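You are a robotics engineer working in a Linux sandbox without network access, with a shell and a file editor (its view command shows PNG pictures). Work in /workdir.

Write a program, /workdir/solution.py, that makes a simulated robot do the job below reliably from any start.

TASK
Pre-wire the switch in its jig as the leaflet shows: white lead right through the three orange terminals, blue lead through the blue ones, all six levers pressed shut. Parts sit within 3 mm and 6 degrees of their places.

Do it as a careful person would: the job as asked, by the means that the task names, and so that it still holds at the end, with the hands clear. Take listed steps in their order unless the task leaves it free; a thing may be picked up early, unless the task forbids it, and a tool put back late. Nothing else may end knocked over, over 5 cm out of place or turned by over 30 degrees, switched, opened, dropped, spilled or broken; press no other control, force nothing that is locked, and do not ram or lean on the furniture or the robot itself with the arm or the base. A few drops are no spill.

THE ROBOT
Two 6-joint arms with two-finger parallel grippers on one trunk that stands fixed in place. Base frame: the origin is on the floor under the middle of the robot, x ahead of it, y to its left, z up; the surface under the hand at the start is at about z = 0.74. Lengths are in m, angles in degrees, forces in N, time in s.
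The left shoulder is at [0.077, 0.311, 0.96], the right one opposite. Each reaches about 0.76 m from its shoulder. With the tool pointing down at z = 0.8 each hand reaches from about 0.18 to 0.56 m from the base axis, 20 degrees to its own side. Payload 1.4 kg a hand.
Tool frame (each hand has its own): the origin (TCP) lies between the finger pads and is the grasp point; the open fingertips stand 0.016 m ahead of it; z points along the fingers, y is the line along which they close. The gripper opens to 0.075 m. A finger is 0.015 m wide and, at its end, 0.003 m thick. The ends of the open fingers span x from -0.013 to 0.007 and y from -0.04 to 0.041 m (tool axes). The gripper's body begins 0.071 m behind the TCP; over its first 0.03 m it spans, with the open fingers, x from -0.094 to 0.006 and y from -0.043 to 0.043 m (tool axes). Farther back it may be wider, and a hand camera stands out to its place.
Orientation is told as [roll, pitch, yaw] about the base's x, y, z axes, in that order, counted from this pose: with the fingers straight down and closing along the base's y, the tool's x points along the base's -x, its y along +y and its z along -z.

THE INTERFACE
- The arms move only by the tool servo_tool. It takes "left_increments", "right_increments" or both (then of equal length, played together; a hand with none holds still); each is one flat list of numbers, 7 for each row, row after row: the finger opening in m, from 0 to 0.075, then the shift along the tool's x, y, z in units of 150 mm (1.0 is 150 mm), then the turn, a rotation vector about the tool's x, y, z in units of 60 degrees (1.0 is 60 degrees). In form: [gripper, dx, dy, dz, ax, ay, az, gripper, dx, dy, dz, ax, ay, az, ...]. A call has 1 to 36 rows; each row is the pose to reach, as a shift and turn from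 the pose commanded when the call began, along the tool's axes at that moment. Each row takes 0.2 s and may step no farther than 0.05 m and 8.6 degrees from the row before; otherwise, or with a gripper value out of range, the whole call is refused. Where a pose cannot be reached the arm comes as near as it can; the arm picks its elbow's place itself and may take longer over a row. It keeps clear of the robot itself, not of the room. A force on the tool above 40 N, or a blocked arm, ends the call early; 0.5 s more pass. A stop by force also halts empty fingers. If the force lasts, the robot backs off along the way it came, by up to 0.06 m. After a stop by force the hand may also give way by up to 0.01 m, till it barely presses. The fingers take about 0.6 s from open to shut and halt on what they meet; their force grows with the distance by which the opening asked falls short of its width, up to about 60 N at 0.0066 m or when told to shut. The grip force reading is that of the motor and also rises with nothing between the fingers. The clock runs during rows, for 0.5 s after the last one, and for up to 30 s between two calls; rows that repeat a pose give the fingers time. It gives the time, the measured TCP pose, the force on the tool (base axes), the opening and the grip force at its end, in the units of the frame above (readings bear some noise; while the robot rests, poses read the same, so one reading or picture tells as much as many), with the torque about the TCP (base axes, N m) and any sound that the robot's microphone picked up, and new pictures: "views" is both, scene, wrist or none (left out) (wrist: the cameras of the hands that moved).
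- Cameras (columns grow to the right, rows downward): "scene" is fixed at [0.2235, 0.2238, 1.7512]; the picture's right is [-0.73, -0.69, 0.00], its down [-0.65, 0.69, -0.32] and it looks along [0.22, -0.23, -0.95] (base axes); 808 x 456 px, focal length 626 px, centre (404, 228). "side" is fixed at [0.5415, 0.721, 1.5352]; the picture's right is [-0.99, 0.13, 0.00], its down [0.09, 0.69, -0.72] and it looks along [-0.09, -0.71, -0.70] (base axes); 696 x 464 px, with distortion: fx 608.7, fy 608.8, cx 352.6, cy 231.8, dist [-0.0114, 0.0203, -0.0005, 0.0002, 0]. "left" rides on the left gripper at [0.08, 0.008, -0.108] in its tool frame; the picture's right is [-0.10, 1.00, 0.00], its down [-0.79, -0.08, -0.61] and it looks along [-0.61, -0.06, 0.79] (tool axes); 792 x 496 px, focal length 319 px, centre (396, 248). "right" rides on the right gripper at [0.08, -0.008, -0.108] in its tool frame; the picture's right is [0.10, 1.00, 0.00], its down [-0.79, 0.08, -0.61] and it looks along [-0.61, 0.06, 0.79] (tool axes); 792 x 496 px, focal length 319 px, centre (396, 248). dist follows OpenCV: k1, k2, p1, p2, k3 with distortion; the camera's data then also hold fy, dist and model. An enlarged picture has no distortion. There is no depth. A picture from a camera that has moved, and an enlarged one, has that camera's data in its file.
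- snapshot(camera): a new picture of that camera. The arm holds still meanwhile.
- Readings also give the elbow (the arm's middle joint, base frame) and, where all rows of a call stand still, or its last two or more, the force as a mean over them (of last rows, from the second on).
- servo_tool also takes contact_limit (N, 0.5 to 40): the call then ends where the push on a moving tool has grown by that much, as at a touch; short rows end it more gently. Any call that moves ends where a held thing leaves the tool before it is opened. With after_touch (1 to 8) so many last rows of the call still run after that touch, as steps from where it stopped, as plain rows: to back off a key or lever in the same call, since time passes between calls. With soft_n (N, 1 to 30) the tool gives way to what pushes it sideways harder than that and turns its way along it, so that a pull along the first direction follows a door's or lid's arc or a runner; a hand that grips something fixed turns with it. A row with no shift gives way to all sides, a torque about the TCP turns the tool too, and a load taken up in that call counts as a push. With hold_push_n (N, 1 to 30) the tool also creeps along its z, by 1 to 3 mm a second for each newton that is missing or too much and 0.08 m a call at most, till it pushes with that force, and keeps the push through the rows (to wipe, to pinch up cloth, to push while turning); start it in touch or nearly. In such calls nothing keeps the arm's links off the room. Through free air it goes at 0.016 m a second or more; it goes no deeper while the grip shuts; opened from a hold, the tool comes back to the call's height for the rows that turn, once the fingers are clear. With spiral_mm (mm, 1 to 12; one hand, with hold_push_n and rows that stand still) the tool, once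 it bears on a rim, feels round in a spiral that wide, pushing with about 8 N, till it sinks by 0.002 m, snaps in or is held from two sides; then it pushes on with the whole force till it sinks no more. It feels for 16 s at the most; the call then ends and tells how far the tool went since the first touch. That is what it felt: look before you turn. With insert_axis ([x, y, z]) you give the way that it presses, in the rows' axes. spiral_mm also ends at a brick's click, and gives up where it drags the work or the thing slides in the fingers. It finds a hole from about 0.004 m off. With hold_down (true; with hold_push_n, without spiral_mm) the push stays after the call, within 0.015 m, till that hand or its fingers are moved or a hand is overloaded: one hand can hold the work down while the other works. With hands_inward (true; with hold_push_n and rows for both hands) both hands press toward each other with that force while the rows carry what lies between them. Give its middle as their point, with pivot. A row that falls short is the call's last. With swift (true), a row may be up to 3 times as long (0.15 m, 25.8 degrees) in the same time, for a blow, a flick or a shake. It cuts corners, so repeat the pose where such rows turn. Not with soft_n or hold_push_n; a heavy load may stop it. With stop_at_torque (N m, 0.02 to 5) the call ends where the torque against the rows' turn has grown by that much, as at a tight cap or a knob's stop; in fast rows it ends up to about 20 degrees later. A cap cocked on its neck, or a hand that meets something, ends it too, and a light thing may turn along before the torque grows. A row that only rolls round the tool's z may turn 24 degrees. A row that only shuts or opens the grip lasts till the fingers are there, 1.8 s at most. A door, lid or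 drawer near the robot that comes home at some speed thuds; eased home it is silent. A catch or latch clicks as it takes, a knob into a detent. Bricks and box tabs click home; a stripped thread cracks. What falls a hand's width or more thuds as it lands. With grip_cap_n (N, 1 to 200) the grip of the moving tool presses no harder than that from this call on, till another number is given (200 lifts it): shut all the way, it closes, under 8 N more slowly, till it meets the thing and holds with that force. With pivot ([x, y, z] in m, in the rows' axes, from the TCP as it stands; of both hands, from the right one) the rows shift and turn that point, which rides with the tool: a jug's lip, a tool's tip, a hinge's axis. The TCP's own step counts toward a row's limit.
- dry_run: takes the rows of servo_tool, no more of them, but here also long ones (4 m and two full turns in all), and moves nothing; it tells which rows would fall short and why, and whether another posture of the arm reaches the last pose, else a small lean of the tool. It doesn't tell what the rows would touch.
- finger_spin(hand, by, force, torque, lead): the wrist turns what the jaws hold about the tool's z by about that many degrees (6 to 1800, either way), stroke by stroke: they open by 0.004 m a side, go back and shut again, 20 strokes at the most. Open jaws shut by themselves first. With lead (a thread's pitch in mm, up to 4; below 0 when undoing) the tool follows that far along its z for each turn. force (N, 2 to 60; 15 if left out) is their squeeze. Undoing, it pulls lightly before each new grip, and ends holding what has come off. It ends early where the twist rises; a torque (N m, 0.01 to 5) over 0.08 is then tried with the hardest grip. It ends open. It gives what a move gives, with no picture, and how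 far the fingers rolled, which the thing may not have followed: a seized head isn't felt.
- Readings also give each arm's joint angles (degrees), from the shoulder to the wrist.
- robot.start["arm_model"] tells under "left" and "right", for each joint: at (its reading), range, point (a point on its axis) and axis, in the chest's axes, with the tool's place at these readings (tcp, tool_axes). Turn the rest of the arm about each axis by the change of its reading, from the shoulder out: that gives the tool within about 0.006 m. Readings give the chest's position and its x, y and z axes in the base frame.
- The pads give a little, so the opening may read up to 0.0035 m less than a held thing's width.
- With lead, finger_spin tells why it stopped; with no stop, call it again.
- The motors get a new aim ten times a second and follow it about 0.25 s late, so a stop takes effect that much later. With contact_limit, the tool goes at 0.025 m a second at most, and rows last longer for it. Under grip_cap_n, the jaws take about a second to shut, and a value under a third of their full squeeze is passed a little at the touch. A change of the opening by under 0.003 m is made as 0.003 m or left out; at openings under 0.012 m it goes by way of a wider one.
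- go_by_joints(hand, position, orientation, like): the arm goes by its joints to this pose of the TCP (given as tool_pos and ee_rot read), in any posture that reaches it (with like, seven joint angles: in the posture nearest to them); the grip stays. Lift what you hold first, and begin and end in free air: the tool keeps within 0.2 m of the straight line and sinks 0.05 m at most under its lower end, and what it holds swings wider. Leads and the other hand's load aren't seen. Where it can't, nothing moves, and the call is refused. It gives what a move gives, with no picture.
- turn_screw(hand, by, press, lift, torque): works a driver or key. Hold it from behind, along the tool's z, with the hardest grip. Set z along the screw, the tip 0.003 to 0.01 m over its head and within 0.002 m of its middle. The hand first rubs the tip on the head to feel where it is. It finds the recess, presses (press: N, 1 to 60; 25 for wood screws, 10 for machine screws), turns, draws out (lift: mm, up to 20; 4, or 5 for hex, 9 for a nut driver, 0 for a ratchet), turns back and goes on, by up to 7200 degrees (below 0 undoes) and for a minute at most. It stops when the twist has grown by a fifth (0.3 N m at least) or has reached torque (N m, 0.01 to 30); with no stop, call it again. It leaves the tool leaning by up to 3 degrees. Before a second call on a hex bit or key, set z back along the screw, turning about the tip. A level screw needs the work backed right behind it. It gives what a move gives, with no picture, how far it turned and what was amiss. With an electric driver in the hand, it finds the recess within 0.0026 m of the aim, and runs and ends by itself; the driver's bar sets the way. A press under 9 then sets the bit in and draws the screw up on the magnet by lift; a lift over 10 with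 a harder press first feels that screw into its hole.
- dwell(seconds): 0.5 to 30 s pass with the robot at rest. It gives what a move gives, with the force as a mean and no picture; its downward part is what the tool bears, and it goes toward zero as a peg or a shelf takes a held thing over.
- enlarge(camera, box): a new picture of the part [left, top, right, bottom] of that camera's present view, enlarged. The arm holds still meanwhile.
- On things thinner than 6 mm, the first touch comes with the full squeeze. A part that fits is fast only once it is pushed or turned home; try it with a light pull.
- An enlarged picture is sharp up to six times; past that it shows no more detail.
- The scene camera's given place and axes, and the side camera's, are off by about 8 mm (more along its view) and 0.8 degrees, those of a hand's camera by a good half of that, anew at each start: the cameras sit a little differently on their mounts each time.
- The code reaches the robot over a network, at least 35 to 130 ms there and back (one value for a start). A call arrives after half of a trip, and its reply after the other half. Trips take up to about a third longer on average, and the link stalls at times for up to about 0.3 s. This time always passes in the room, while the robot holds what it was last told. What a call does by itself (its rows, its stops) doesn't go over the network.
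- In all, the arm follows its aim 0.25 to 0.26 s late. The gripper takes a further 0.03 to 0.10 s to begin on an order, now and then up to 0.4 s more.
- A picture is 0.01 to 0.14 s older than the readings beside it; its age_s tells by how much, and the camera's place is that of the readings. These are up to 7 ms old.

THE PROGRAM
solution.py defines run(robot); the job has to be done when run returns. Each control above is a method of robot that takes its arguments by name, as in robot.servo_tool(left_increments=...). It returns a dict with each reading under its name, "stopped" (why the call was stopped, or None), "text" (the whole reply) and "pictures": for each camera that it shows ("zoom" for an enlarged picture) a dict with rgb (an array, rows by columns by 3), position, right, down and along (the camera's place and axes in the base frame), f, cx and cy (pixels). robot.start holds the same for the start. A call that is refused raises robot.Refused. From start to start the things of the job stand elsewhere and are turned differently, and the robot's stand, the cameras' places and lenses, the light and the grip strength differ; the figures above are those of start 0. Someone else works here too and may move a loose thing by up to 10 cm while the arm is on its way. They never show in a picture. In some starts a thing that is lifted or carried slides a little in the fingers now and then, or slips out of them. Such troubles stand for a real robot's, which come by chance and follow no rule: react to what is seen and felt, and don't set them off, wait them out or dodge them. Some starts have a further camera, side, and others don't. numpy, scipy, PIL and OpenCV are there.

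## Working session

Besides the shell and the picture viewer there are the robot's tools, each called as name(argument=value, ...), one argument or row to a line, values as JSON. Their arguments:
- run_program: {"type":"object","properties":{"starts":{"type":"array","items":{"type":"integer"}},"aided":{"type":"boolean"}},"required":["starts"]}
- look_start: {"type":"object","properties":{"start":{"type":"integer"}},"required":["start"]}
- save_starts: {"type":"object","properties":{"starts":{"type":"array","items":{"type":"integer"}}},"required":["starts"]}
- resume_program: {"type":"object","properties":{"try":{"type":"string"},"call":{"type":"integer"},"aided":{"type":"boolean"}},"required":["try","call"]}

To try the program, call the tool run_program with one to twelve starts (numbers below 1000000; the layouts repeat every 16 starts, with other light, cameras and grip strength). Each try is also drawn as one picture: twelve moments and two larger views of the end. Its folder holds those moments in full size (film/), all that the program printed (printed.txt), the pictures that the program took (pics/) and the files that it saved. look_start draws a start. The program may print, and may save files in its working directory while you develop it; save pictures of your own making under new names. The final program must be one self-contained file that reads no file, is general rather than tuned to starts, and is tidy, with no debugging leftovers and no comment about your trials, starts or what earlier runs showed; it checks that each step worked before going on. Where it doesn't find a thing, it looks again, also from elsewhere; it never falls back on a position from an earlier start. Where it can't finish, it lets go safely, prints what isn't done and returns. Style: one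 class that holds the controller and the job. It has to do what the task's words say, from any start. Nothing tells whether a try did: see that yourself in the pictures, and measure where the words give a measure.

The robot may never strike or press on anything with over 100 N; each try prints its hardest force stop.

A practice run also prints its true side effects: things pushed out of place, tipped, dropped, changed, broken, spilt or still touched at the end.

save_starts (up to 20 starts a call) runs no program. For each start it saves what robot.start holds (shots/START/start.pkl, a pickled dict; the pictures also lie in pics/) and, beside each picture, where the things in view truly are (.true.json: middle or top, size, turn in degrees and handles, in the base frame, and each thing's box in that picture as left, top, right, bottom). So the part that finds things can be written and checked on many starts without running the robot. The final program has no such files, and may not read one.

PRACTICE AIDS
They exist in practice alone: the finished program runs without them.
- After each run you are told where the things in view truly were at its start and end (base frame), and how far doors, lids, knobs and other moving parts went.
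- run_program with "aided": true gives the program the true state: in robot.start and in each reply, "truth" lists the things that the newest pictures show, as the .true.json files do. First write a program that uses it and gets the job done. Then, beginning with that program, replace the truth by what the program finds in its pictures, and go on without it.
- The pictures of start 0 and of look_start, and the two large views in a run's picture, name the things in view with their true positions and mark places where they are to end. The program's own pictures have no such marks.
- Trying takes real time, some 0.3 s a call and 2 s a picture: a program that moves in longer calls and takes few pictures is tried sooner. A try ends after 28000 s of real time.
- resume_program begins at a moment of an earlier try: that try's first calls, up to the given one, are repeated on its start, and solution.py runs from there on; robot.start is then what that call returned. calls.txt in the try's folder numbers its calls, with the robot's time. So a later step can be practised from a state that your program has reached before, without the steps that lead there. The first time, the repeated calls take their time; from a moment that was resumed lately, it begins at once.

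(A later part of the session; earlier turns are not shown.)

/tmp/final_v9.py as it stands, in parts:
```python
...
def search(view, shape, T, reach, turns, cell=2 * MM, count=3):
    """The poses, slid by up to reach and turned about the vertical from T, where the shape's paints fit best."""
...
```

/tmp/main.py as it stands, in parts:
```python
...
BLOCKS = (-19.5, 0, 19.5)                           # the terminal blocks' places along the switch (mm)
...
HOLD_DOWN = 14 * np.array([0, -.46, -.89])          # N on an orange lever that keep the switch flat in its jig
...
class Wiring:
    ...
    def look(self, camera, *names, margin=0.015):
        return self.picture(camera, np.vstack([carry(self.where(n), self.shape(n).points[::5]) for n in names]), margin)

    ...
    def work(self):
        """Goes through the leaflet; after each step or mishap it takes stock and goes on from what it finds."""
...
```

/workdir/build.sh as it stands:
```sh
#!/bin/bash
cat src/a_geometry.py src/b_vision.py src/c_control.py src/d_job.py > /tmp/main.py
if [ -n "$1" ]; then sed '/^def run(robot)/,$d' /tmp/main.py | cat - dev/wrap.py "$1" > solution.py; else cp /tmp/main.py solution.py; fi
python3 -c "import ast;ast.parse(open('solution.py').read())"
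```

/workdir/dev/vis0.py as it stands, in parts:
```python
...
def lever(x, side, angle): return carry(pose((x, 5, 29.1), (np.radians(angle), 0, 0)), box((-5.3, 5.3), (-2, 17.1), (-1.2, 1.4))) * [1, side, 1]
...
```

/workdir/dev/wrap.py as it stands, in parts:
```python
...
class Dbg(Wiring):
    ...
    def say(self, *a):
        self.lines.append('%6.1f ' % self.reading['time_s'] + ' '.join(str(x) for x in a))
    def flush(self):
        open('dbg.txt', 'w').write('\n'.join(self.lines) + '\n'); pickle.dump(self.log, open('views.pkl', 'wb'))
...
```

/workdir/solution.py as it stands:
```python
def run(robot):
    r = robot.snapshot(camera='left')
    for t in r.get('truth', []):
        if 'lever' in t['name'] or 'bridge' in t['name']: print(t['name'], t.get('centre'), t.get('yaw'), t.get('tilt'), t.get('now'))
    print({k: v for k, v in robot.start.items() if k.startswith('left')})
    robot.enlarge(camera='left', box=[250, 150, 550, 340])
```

resume_program(
  try="059_start518",
  call=250,
  aided=true,
)

```text
start 518: the program ran to its end; ended at 412 s after 2 calls; force stops 0; side effects: lever switch is still touched; lever switch blue1 is still touched; picture: runs/061_start518/film.png
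truly, at the start (base frame, m): lever-terminal switch middle [0.567, 0.193, 0.754], turned 163.0 degrees; white bridge lead middle [0.502, -0.19, 0.765], turned -90.0 degrees; blue bridge lead middle [0.458, -0.19, 0.765], turned -90.0 degrees; grey bell push module middle [0.47, 0.39, 0.757], turned -90.0 degrees; white socket module middle [0.47, 0.335, 0.757], turned -90.0 degrees; cream switch module middle [0.47, 0.28, 0.757], turned -90.0 degrees; red pigtail middle [0.561, 0.384, 0.788], turned -90.0 degrees; brown pigtail middle [0.562, 0.353, 0.788], turned -90.0 degrees; white pigtail middle [0.562, 0.318, 0.788], turned -90.0 degrees; blue pigtail middle [0.597, 0.384, 0.788], turned -90.0 degrees; green pigtail middle [0.597, 0.35, 0.788], turned -90.0 degrees; black pigtail middle [0.598, 0.318, 0.788], turned -90.0 degrees; yellow pigtail middle [0.598, 0.286, 0.788], turned -90.0 degrees; white face plate middle [0.49, 0.705, 0.757], turned -90.0 degrees; first blue terminal lever middle [0.552, 0.207, 0.776], turned to 60.0 degrees (shut 0.0, open 60.0); first orange terminal lever middle [0.546, 0.19, 0.776], turned to 60.0 degrees (shut 0.0, open 60.0)
truly, at the end (base frame, m): lever-terminal switch middle [0.525, 0.001, 0.775], turned -90.0 degrees; white bridge lead middle [0.533, -0.03, 0.786], turned -92.0 degrees; blue bridge lead middle [0.512, -0.03, 0.781], turned -91.0 degrees; first blue terminal lever middle [0.509, -0.019, 0.792], turned to 32.3 degrees (shut 0.0, open 60.0); second blue terminal lever middle [0.512, 0.001, 0.795], turned to 59.9 degrees (shut 0.0, open 60.0); first orange terminal lever middle [0.536, -0.019, 0.792], turned to -0.0 degrees (shut 0.0, open 60.0); third blue terminal lever middle [0.512, 0.02, 0.795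], turned to 60.0 degrees (shut 0.0, open 60.0); second orange terminal lever middle [0.536, 0.0, 0.792], turned to -0.0 degrees (shut 0.0, open 60.0); third orange terminal lever middle [0.536, 0.02, 0.792], turned to 0.0 degrees (shut 0.0, open 60.0); triple switch leaflet middle [0.795, 0.0, 0.873], turned -83.0 degrees; cream switch module middle [0.47, 0.28, 0.757], turned -90.0 degrees; yellow pigtail middle [0.598, 0.286, 0.788], turned -90.0 degrees; white pigtail middle [0.562, 0.318, 0.788], turned -90.0 degrees; black pigtail middle [0.598, 0.318, 0.788], turned -90.0 degrees; white socket module middle [0.47, 0.335, 0.757], turned -90.0 degrees; brown pigtail middle [0.562, 0.353, 0.788], turned -90.0 degrees
truly, parts that move: first blue terminal lever turns from 0 (shut) to 60 (open) degrees: 60 at the start, 32.3 to 60 on the way, 32.3 at the end; first orange terminal lever turns from 0 (shut) to 60 (open) degrees: 60 at the start, 0 to 60 on the way, -0 at the end; second orange terminal lever turns from 0 (shut) to 60 (open) degrees: 60 at the start, 0 to 60 on the way, -0 at the end; third orange terminal lever turns from 0 (shut) to 60 (open) degrees: 60 at the start, 0 to 60 on the way, 0 at the end; second blue terminal lever turns from 0 (shut) to 60 (open) degrees: 60 at the start, 59.6 to 60 on the way, 59.9 at the end; third blue terminal lever turns from 0 (shut) to 60 (open) degrees: 60 at the start, 60 to 60 on the way, 60 at the end
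lever-terminal switch [0.525, 0.001, 0.775] -90.0 12 None
white bridge lead [0.533, -0.03, 0.786] -92.0 60 None
blue bridge lead [0.512, -0.03, 0.781] -91.0 24 None
first blue terminal lever [0.509, -0.019, 0.792] None None 32.3
second blue terminal lever [0.512, 0.001, 0.795] None None 59.9
first orange terminal lever [0.536, -0.019, 0.792] None None -0.0
third blue terminal lever [0.512, 0.02, 0.795] None None 60.0
second orange terminal lever [0.536, 0.001, 0.792] None None -0.0
third orange terminal lever [0.536, 0.02, 0.792] None None 0.0
{'left_tool_pos': [0.4924, -0.0231, 0.8059], 'left_ee_rot': [2.4, -60.8, -3.0], 'left_contact_force': [0.3, 0.0, 0.9], 'left_wrist_torque': [0.0, 0.06, -0.05], 'left_gripper_width': 0.0098, 'left_grasp_force': 56.9, 'left_joint angles': [46.4, 45.2, 0.0, 102.3, -18.7, 129.0, 25.5], 'left_elbow': [0.2032, 0.1502, 1.1458], "left joints allow a turn about the tool's z of": [140.0, -90.0]}
```

```bash
cd /workdir && cp /tmp/final_v9.py solution.py && python3 - <<'EOF'
import glob, re
tot = bad = 0
for f in sorted(glob.glob('runs/0[4-6]*/dbg.txt')):
    rows = []; lever = None
    for l in open(f):
        m = re.search(r'PRESS \((-?1), (\S+)\)', l)
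        if m: lever = (int(m[1]), float(m[2]))
        m = re.search(r' ST \[(.*?)\] .* tilt (\S+)', l)
        if m and lever:
            a = [int(x) for x in m[1].split(',')]
            if len(a) == 6: ang = a[{19.5: 0, 0: 2, -19.5: 4}[lever[1]] + (lever[0] > 0)]
            else: ang = -1
            rows.append(('o' if lever[0] > 0 else 'b') + '%d/%s' % (ang, m[2])); tot += 1; bad += ang >= 30; lever = None
    if rows and (len(rows) > 6 or any(int(r.split('/')[1]) > 2 or int(r[1:].split('/')[0]) > 27 for r in rows)): print(f[5:17], ' '.join(rows))
print(tot, bad)
EOF
```

```text
043_start114 o16/4 o19/1 o20/0 b20/0 b20/0 b21/0
045_start302 o10/10 o20/0 o10/10 b21/1 b20/0 b20/0
045_start307 o24/0 o20/4 o23/0 b20/0 b22/0 b20/0
045_start308 o21/1 o17/5 o22/0 b20/0 b20/0 b20/0
045_start309 o19/1 o15/4 o20/0 b20/0 b20/0 b20/0
045_start310 o19/5 o24/0 o24/0 b22/2 b20/0 b20/0
045_start311 o16/4 o19/1 o20/0 b20/0 b21/0 b20/0
045_start312 o13/6 o19/1 o15/5 b21/0 b20/0 b20/0
046_start309 o14/6 o20/0 o20/0 b20/0 b20/0 b23/3
047_start301 o12/7 o23/0 o20/0 b23/2 b20/0 b21/0
047_start302 o20/1 o20/0 o17/4 b24/3 b20/0 b23/2
047_start309 o20/0 o15/4 o17/3 b21/1 b20/0 b20/0
054_start303 o22/2 o24/3 o24/0 b20/0 b20/0 b20/1
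054_start402 o13/7 o11/8 o16/4 b20/0 b56/12 b37/0 b58/1 b21/0 b20/0
055_start331 o20/0 o19/1 o16/4 b20/0 b20/0 b20/0
055_start332 o20/0 o20/0 o12/7 b20/0 b20/0 b20/0
055_start333 o22/0 o22/0 o19/3 b20/0 b57/9 b31/0 b20/0 b20/0
056_start331 o13/7 o20/0 o14/6 b20/0 b20/0 b20/0
056_start333 o22/0 o13/9 o22/0 b20/0 b20/0 b20/0
056_start335 o18/5 o24/0 o24/0 b23/0 b20/0 b20/0
056_start344 o13/6 o19/1 o20/0 b55/12 b20/0 b20/0 b20/0
058_start333 o22/0 o17/5 o22/0 b20/0 b21/0 b20/0
058_start344 o16/4 o20/0 o20/0 b20/1 b20/0 b20/0
058_start347 o19/1 o16/4 o20/0 b20/0 b20/0 b20/0
058_start348 o15/4 o20/0 o20/0 b20/0 b20/0 b23/2
058_start350 o20/0 o16/3 o21/0 b21/0 b20/0 b21/0
060_start518 o17/6 o24/0 o24/0 b21/0 b20/0 b20/0
252 6
```

```bash
cd /workdir && cat > dev/hold.py <<'EOF'
class X(Dbg):
    cur = None
    def threaded(self, name): return True
    def press(self, hand, lever, lean, turn):
        global HOLD_DOWN
        self.cur, self.curve = lever, []; keep = HOLD_DOWN; k = SCALES[BLOCKS.index(lever[1])]; HOLD_DOWN = keep * k
        try: Wiring.press(self, hand, lever, lean, turn)
        finally: HOLD_DOWN = keep; self.cur = None; self.say('CURVE', 'ob'[lever[0] < 0], lever[1], k, ' '.join(self.curve))
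    def push(self, hand, *a): Wiring.push(self, hand, *a)
    def command(self, hand, aims):
        if self.cur is None: return super().command(hand, aims)
        n = len(aims) - 9; cuts = [0] + [5 + int(n * f) for f in (.25, .45, .6, .75, .9)] + [len(aims)]
        for a, b in zip(cuts, cuts[1:]):
            super().command(hand, aims[a:b]); F = np.array(self.reading[hand + '_contact_force']); self.look(hand, 'switch'); t = self.truth
            ang = t['%s %s terminal lever' % ({19.5: 'first', 0: 'second', -19.5: 'third'}[self.cur[1]], 'orange' if self.cur[0] > 0 else 'blue')]['now']
            self.curve.append('%2d/%-2d(%3d,%2d)' % (ang, t['lever-terminal switch']['tilt'], F[0], F[2]))
def run(robot):
    w = X(robot)
    try: w.work()
    finally: w.flush()
SCALES = (1, 1.5, 1)
EOF
./build.sh dev/hold.py; python3 -c "import solution"
```

```text
(no output)
```

run_program(
  starts=[518,402,333,344],
  aided=true,
)

```text
start 518: the program ran to its end; ended at 357 s after 247 calls; force stops 0; side effects: none; picture: runs/062_start518/film.png
truly, at the start (base frame, m): lever-terminal switch middle [0.567, 0.193, 0.754], turned 163.0 degrees; white bridge lead middle [0.502, -0.19, 0.765], turned -90.0 degrees; blue bridge lead middle [0.458, -0.19, 0.765], turned -90.0 degrees; grey bell push module middle [0.47, 0.39, 0.757], turned -90.0 degrees; white socket module middle [0.47, 0.335, 0.757], turned -90.0 degrees; cream switch module middle [0.47, 0.28, 0.757], turned -90.0 degrees; red pigtail middle [0.561, 0.384, 0.788], turned -90.0 degrees; brown pigtail middle [0.562, 0.353, 0.788], turned -90.0 degrees; white pigtail middle [0.562, 0.318, 0.788], turned -90.0 degrees; blue pigtail middle [0.597, 0.384, 0.788], turned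 -90.0 degrees; green pigtail middle [0.597, 0.35, 0.788], turned -90.0 degrees; black pigtail middle [0.598, 0.318, 0.788], turned -90.0 degrees; yellow pigtail middle [0.598, 0.286, 0.788], turned -90.0 degrees; white face plate middle [0.49, 0.705, 0.757], turned -90.0 degrees; first blue terminal lever middle [0.552, 0.207, 0.776], turned to 60.0 degrees (shut 0.0, open 60.0); first orange terminal lever middle [0.546, 0.19, 0.776], turned to 60.0 degrees (shut 0.0, open 60.0)
truly, at the end (base frame, m): lever-terminal switch middle [0.525, 0.0, 0.772], turned -91.0 degrees; white bridge lead middle [0.502, -0.19, 0.765], turned -90.0 degrees; blue bridge lead middle [0.458, -0.19, 0.765], turned -90.0 degrees; grey bell push module middle [0.47, 0.39, 0.757], turned -90.0 degrees; white socket module middle [0.47, 0.335, 0.757], turned -90.0 degrees; cream switch module middle [0.47, 0.28, 0.757], turned -90.0 degrees; red pigtail middle [0.561, 0.384, 0.788], turned -90.0 degrees; brown pigtail middle [0.562, 0.353, 0.788], turned -90.0 degrees; white pigtail middle [0.562, 0.318, 0.788], turned -90.0 degrees; blue pigtail middle [0.597, 0.384, 0.788], turned -90.0 degrees; green pigtail middle [0.597, 0.35, 0.788], turned -90.0 degrees; white face plate middle [0.49, 0.705, 0.757], turned -90.0 degrees; first blue terminal lever middle [0.511, -0.019, 0.787], turned to -0.0 degrees (shut 0.0, open 60.0); black pigtail middle [0.598, 0.318, 0.788], turned -90.0 degrees; second blue terminal lever middle [0.511, 0.0, 0.787], turned to 0.0 degrees (shut 0.0, open 60.0); yellow pigtail middle [0.598, 0.286, 0.788], turned -90.0 degrees
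truly, parts that move: first blue terminal lever turns from 0 (shut) to 60 (open) degrees: 60 at the start, 0 to 60 on the way, -0 at the end; first orange terminal lever turns from 0 (shut) to 60 (open) degrees: 60 at the start, 0 to 60 on the way, -0 at the end; second orange terminal lever turns from 0 (shut) to 60 (open) degrees: 60 at the start, 0 to 60 on the way, -0 at the end; third orange terminal lever turns from 0 (shut) to 60 (open) degrees: 60 at the start, 0 to 60 on the way, -0 at the end; second blue terminal lever turns from 0 (shut) to 60 (open) degrees: 60 at the start, 0 to 60 on the way, 0 at the end; third blue terminal lever turns from 0 (shut) to 60 (open) degrees: 60 at the start, 0 to 60 on the way, 0 at the end

start 402: the program ran to its end; ended at 354 s after 257 calls; force stops 0; side effects: none; picture: runs/062_start402/film.png
truly, at the start (base frame, m): lever-terminal switch middle [0.438, 0.061, 0.754], turned 129.0 degrees; white bridge lead middle [0.452, -0.29, 0.765], turned -90.0 degrees; blue bridge lead middle [0.408, -0.29, 0.765], turned -90.0 degrees; grey bell push module middle [0.42, 0.29, 0.757], turned -90.0 degrees; white socket module middle [0.42, 0.235, 0.757], turned -90.0 degrees; red pigtail middle [0.511, 0.284, 0.788], turned -90.0 degrees; brown pigtail middle [0.512, 0.252, 0.788], turned -90.0 degrees; cream switch module middle [0.42, 0.18, 0.757], turned -90.0 degrees; blue pigtail middle [0.547, 0.283, 0.788], turned -90.0 degrees; white pigtail middle [0.512, 0.218, 0.788], turned -90.0 degrees; green pigtail middle [0.547, 0.25, 0.788], turned -90.0 degrees; white face plate middle [0.44, 0.605, 0.757], turned -90.0 degrees; black pigtail middle [0.548, 0.218, 0.788], turned -90.0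 degrees; yellow pigtail middle [0.548, 0.186, 0.788], turned -90.0 degrees; first blue terminal lever middle [0.433, 0.082, 0.776], turned to 60.0 degrees (shut 0.0, open 60.0); first orange terminal lever middle [0.418, 0.071, 0.776], turned to 60.0 degrees (shut 0.0, open 60.0)
truly, at the end (base frame, m): lever-terminal switch middle [0.475, -0.1, 0.772], turned -90.0 degrees; white bridge lead middle [0.452, -0.29, 0.765], turned -90.0 degrees; blue bridge lead middle [0.408, -0.29, 0.765], turned -90.0 degrees; grey bell push module middle [0.42, 0.29, 0.757], turned -90.0 degrees; first blue terminal lever middle [0.461, -0.119, 0.787], turned to -0.0 degrees (shut 0.0, open 60.0); white face plate middle [0.44, 0.605, 0.757], turned -90.0 degrees; second blue terminal lever middle [0.462, -0.099, 0.787], turned to 0.0 degrees (shut 0.0, open 60.0); first orange terminal lever middle [0.489, -0.119, 0.787], turned to -0.0 degrees (shut 0.0, open 60.0); third blue terminal lever middle [0.462, -0.08, 0.787], turned to 0.0 degrees (shut 0.0, open 60.0); white socket module middle [0.42, 0.235, 0.757], turned -90.0 degrees; second orange terminal lever middle [0.489, -0.1, 0.787], turned to -0.0 degrees (shut 0.0, open 60.0); third orange terminal lever middle [0.489, -0.08, 0.787], turned to -0.0 degrees (shut 0.0, open 60.0); red pigtail middle [0.511, 0.284, 0.788], turned -90.0 degrees; brown pigtail middle [0.512, 0.252, 0.788], turned -90.0 degrees; cream switch module middle [0.42, 0.18, 0.757], turned -90.0 degrees; blue pigtail middle [0.547, 0.283, 0.788], turned -90.0 degrees
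truly, parts that move: first blue terminal lever turns from 0 (shut) to 60 (open) degrees: 60 at the start, 0 to 60 on the way, -0 at the end; first orange terminal lever turns from 0 (shut) to 60 (open) degrees: 60 at the start, 0 to 60 on the way, -0 at the end; third orange terminal lever turns from 0 (shut) to 60 (open) degrees: 60 at the start, 0 to 60 on the way, -0 at the end; second orange terminal lever turns from 0 (shut) to 60 (open) degrees: 60 at the start, 0 to 60 on the way, -0 at the end; third blue terminal lever turns from 0 (shut) to 60 (open) degrees: 60 at the start, 0 to 60 on the way, 0 at the end; second blue terminal lever turns from 0 (shut) to 60 (open) degrees: 60 at the start, 0 to 60 on the way, 0 at the end

start 333: the program ran to its end; ended at 299 s after 216 calls; force stops 0; side effects: none; picture: runs/062_start333/film.png
truly, at the start (base frame, m): lever-terminal switch middle [0.453, 0.077, 0.754], turned -141.0 degrees; white bridge lead middle [0.502, -0.24, 0.765], turned -90.0 degrees; blue bridge lead middle [0.458, -0.24, 0.765], turned -90.0 degrees; grey bell push module middle [0.47, 0.34, 0.757], turned -90.0 degrees; white socket module middle [0.47, 0.285, 0.757], turned -90.0 degrees; cream switch module middle [0.47, 0.23, 0.757], turned -90.0 degrees; red pigtail middle [0.561, 0.334, 0.788], turned -90.0 degrees; brown pigtail middle [0.562, 0.302, 0.788], turned -90.0 degrees; white pigtail middle [0.562, 0.268, 0.788], turned -90.0 degrees; blue pigtail middle [0.597, 0.333, 0.788], turned -90.0 degrees; green pigtail middle [0.597, 0.3, 0.788], turned -90.0 degrees; white face plate middle [0.49, 0.655, 0.757], turned -90.0 degrees; black pigtail middle [0.598, 0.268, 0.788], turned -90.0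 degrees; yellow pigtail middle [0.598, 0.236, 0.788], turned -90.0 degrees; third blue terminal lever middle [0.462, 0.097, 0.776], turned to 60.0 degrees (shut 0.0, open 60.0); second blue terminal lever middle [0.447, 0.084, 0.776], turned to 60.0 degrees (shut 0.0, open 60.0)
truly, at the end (base frame, m): lever-terminal switch middle [0.525, -0.051, 0.772], turned -90.0 degrees; white bridge lead middle [0.502, -0.24, 0.765], turned -90.0 degrees; blue bridge lead middle [0.458, -0.24, 0.765], turned -90.0 degrees; grey bell push module middle [0.47, 0.34, 0.757], turned -90.0 degrees; white socket module middle [0.47, 0.285, 0.757], turned -90.0 degrees; cream switch module middle [0.47, 0.23, 0.757], turned -90.0 degrees; first blue terminal lever middle [0.511, -0.07, 0.787], turned to 0.0 degrees (shut 0.0, open 60.0); red pigtail middle [0.561, 0.334, 0.788], turned -90.0 degrees; white face plate middle [0.49, 0.655, 0.757], turned -90.0 degrees; second blue terminal lever middle [0.511, -0.051, 0.787], turned to 0.1 degrees (shut 0.0, open 60.0); brown pigtail middle [0.562, 0.302, 0.788], turned -90.0 degrees; first orange terminal lever middle [0.539, -0.07, 0.787], turned to -0.0 degrees (shut 0.0, open 60.0); third blue terminal lever middle [0.511, -0.031, 0.787], turned to 0.0 degrees (shut 0.0, open 60.0); white pigtail middle [0.562, 0.268, 0.788], turned -90.0 degrees; second orange terminal lever middle [0.539, -0.05, 0.787], turned to -0.0 degrees (shut 0.0, open 60.0); blue pigtail middle [0.597, 0.333, 0.788], turned -90.0 degrees
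truly, parts that move: third blue terminal lever turns from 0 (shut) to 60 (open) degrees: 60 at the start, 0 to 60 on the way, 0 at the end; second blue terminal lever turns from 0 (shut) to 60 (open) degrees: 60 at the start, 0 to 60 on the way, 0.1 at the end; first orange terminal lever turns from 0 (shut) to 60 (open) degrees: 60 at the start, 0 to 60 on the way, -0 at the end; first blue terminal lever turns from 0 (shut) to 60 (open) degrees: 60 at the start, 0 to 60 on the way, 0 at the end; second orange terminal lever turns from 0 (shut) to 60 (open) degrees: 60 at the start, 0 to 60 on the way, -0 at the end; third orange terminal lever turns from 0 (shut) to 60 (open) degrees: 60 at the start, 0 to 60 on the way, -0 at the end

start 344: the program ran to its end; ended at 295 s after 213 calls; force stops 0; side effects: none; picture: runs/062_start344/film.png
truly, at the start (base frame, m): lever-terminal switch middle [0.496, 0.293, 0.754], turned 73.0 degrees; white bridge lead middle [0.502, -0.09, 0.765], turned -90.0 degrees; blue bridge lead middle [0.458, -0.09, 0.765], turned -90.0 degrees; grey bell push module middle [0.47, 0.49, 0.757], turned -90.0 degrees; white socket module middle [0.47, 0.435, 0.757], turned -90.0 degrees; cream switch module middle [0.47, 0.38, 0.757], turned -90.0 degrees; first orange terminal lever middle [0.493, 0.315, 0.776], turned to 60.0 degrees (shut 0.0, open 60.0); second orange terminal lever middle [0.487, 0.296, 0.776], turned to 60.0 degrees (shut 0.0, open 60.0); red pigtail middle [0.561, 0.484, 0.788], turned -90.0 degrees; brown pigtail middle [0.561, 0.453, 0.788], turned -90.0 degrees; third orange terminal lever middle [0.481, 0.277, 0.776], turned to 60.0 degrees (shut 0.0, open 60.0); first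 blue terminal lever middle [0.511, 0.309, 0.776], turned to 60.0 degrees (shut 0.0, open 60.0); white pigtail middle [0.562, 0.418, 0.788], turned -90.0 degrees; second blue terminal lever middle [0.505, 0.291, 0.776], turned to 60.0 degrees (shut 0.0, open 60.0); third blue terminal lever middle [0.499, 0.272, 0.776], turned to 60.0 degrees (shut 0.0, open 60.0); blue pigtail middle [0.597, 0.484, 0.788], turned -90.0 degrees
truly, at the end (base frame, m): lever-terminal switch middle [0.525, 0.1, 0.772], turned -90.0 degrees; white bridge lead middle [0.502, -0.09, 0.765], turned -90.0 degrees; blue bridge lead middle [0.458, -0.09, 0.765], turned -90.0 degrees; white socket module middle [0.47, 0.435, 0.757], turned -90.0 degrees; grey bell push module middle [0.47, 0.49, 0.757], turned -90.0 degrees; cream switch module middle [0.47, 0.38, 0.757], turned -90.0 degrees; brown pigtail middle [0.561, 0.453, 0.788], turned -90.0 degrees; red pigtail middle [0.561, 0.484, 0.788], turned -90.0 degrees; white pigtail middle [0.562, 0.418, 0.788], turned -90.0 degrees; black pigtail middle [0.598, 0.418, 0.788], turned -90.0 degrees; yellow pigtail middle [0.598, 0.386, 0.788], turned -90.0 degrees
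truly, parts that move: first orange terminal lever turns from 0 (shut) to 60 (open) degrees: 60 at the start, 0 to 60 on the way, -0 at the end; second orange terminal lever turns from 0 (shut) to 60 (open) degrees: 60 at the start, 0 to 60 on the way, -0 at the end; third orange terminal lever turns from 0 (shut) to 60 (open) degrees: 60 at the start, 0 to 60 on the way, -0 at the end; first blue terminal lever turns from 0 (shut) to 60 (open) degrees: 60 at the start, 0 to 60 on the way, -0 at the end; second blue terminal lever turns from 0 (shut) to 60 (open) degrees: 60 at the start, 0 to 60 on the way, 0 at the end; third blue terminal lever turns from 0 (shut) to 60 (open) degrees: 60 at the start, 0 to 60 on the way, 0 at the end
```

```bash
cd /workdir && for d in runs/062_*; do echo $d; grep -hE "CURVE|MISHAP|PLAN" $d/dbg.txt | cut -c8-150; done
```

```text
runs/062_start333
PLAN ('right', 60, 38)
CURVE o 19.5 1 52/0 (  2,13) 44/0 (  4,13) 37/0 (  4,13) 33/0 (  2, 9) 26/0 (  1, 5) 22/0 ( -1, 1)
CURVE o 0 1.5 52/0 (  4,20) 44/0 (  6,20) 37/0 (  7,20) 32/0 (  5,15) 26/0 (  1,10) 21/0 ( -3, 0)
CURVE o -19.5 1 51/0 (  1,14) 43/0 (  4,12) 37/0 (  3,12) 32/0 (  2, 9) 26/0 (  0, 6) 22/0 ( -1, 1)
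PLAN ('right', 16, 40)
CURVE b 19.5 1 51/0 ( -2,10) 43/0 ( -2, 9) 35/0 ( -2, 8) 31/0 (  0, 4) 24/0 (  0, 3) 19/0 ( -2, 2)
CURVE b 0 1.5 51/0 ( -6,16) 42/0 ( -6,14) 36/0 ( -5,14) 31/0 ( -3, 9) 24/0 (  0, 4) 19/0 ( -3, 3)
CURVE b -19.5 1 51/0 ( -3,10) 43/0 ( -3, 9) 36/0 ( -2, 8) 31/0 ( -2, 6) 24/0 (  0, 2) 20/0 ( -2, 3)
runs/062_start344
PLAN ('left', 56, 40)
CURVE o 19.5 1 50/0 (  3,13) 42/0 (  3,12) 35/0 (  3,13) 30/0 (  3, 8) 24/0 (  0, 5) 19/0 ( -1, 0)
CURVE o 0 1.5 51/0 (  6,19) 42/0 (  7,18) 15/0 (  7,14) 13/0 (  5,13) 12/0 (  0, 6) 12/3 ( -1, 0)
CURVE o -19.5 1 51/0 (  4,12) 42/0 (  4,13) 36/0 (  4,12) 31/0 (  2, 8) 24/0 (  1, 4) 17/2 ( -2, 0)
PLAN ('left', 12, 40)
CURVE b 19.5 1 51/0 ( -2, 9) 43/0 ( -2,10) 36/0 ( -2, 8) 31/0 ( -1, 7) 24/0 (  1, 2) 21/1 ( -2, 4)
CURVE b 0 1.5 51/0 ( -6,16) 43/0 ( -6,15) 36/0 ( -5,13) 31/0 ( -2,10) 25/0 (  0, 4) 23/3 ( -1, 3)
CURVE b -19.5 1 51/0 ( -3,10) 43/0 ( -3,10) 36/0 ( -3, 9) 31/0 ( -1, 6) 25/0 (  0, 2) 20/1 ( -1, 2)
runs/062_start402
PLAN ('right', 52, 40)
CURVE o 19.5 1 50/0 (  3,14) 42/0 (  4,13) 35/0 (  2,12) 30/0 (  2, 9) 24/0 (  0, 5) 18/2 ( -1, 2)
CURVE o 0 1.5 51/0 (  5,19) 41/0 (  6,20) 17/0 (  5,16) 16/0 (  5,11) 15/3 (  1, 6) 17/8 ( -1, 0)
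CURVE o -19.5 1 50/0 (  3,13) 42/0 (  3,12) 35/0 (  4,11) 31/0 (  2, 8) 24/0 (  0, 4) 17/2 ( -1, 1)
PLAN ('right', 6, 40)
CURVE b 19.5 1 51/0 ( -3, 9) 43/0 ( -2,10) 36/0 ( -3, 8) 31/0 ( -1, 6) 25/0 (  0, 2) 20/0 ( -2, 4)
CURVE b 0 1.5 56/0 ( -5,16) 55/0 ( -5,17) 50/0 ( -6,15) 44/0 ( -3,12) 38/0 ( -1, 7) 33/0 ( -3, 5)
CURVE b 0 1.5 52/0 ( -5,16) 43/0 ( -5,15) 36/0 ( -6,14) 31/0 ( -4, 9) 25/0 ( -1, 5) 21/0 ( -2, 5)
CURVE b -19.5 1 51/1 ( -3,11) 43/1 ( -3,10) 36/0 ( -3, 9) 31/1 ( -2, 6) 25/1 (  0, 4) 20/1 ( -1, 3)
runs/062_start518
PLAN ('left', 64, 36)
CURVE o 19.5 1 52/1 (  1,13) 44/0 (  1,13) 38/0 (  3,12) 33/0 (  3, 9) 27/0 (  0, 6) 14/8 ( -1, 1)
CURVE o 0 1.5 52/0 (  5,20) 44/0 (  6,19) 38/0 (  6,19) 34/0 (  5,15) 27/0 (  3,10) 23/0 (  0, 2)
CURVE o -19.5 1 51/0 (  1,14) 44/0 (  4,12) 38/0 (  3,13) 33/0 (  2, 9) 27/0 (  1, 6) 23/0 ( -1, 0)
PLAN ('left', 22, 38)
CURVE b 19.5 1 52/0 ( -3,10) 44/0 ( -4,10) 38/0 ( -3,10) 33/0 ( -3, 8) 27/0 ( -2, 6) 22/0 ( -2, 2)
CURVE b 0 1.5 53/0 ( -6,16) 46/0 ( -5,15) 39/0 ( -7,16) 26/0 ( -5,11) 19/0 ( -4, 9) 18/1 ( -2, 2)
CURVE b -19.5 1 52/0 ( -3,11) 44/0 ( -4,10) 38/0 ( -4,10) 33/0 ( -3, 7) 26/0 ( -4, 8) 22/0 ( -2, 2)
```

```bash
cd /workdir && ./build.sh && cmp solution.py /tmp/final_v9.py && echo same && wc -l solution.py && ls runs | tail -5
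```

```text
same
1439 solution.py
061_start518
062_start333
062_start344
062_start402
062_start518
```

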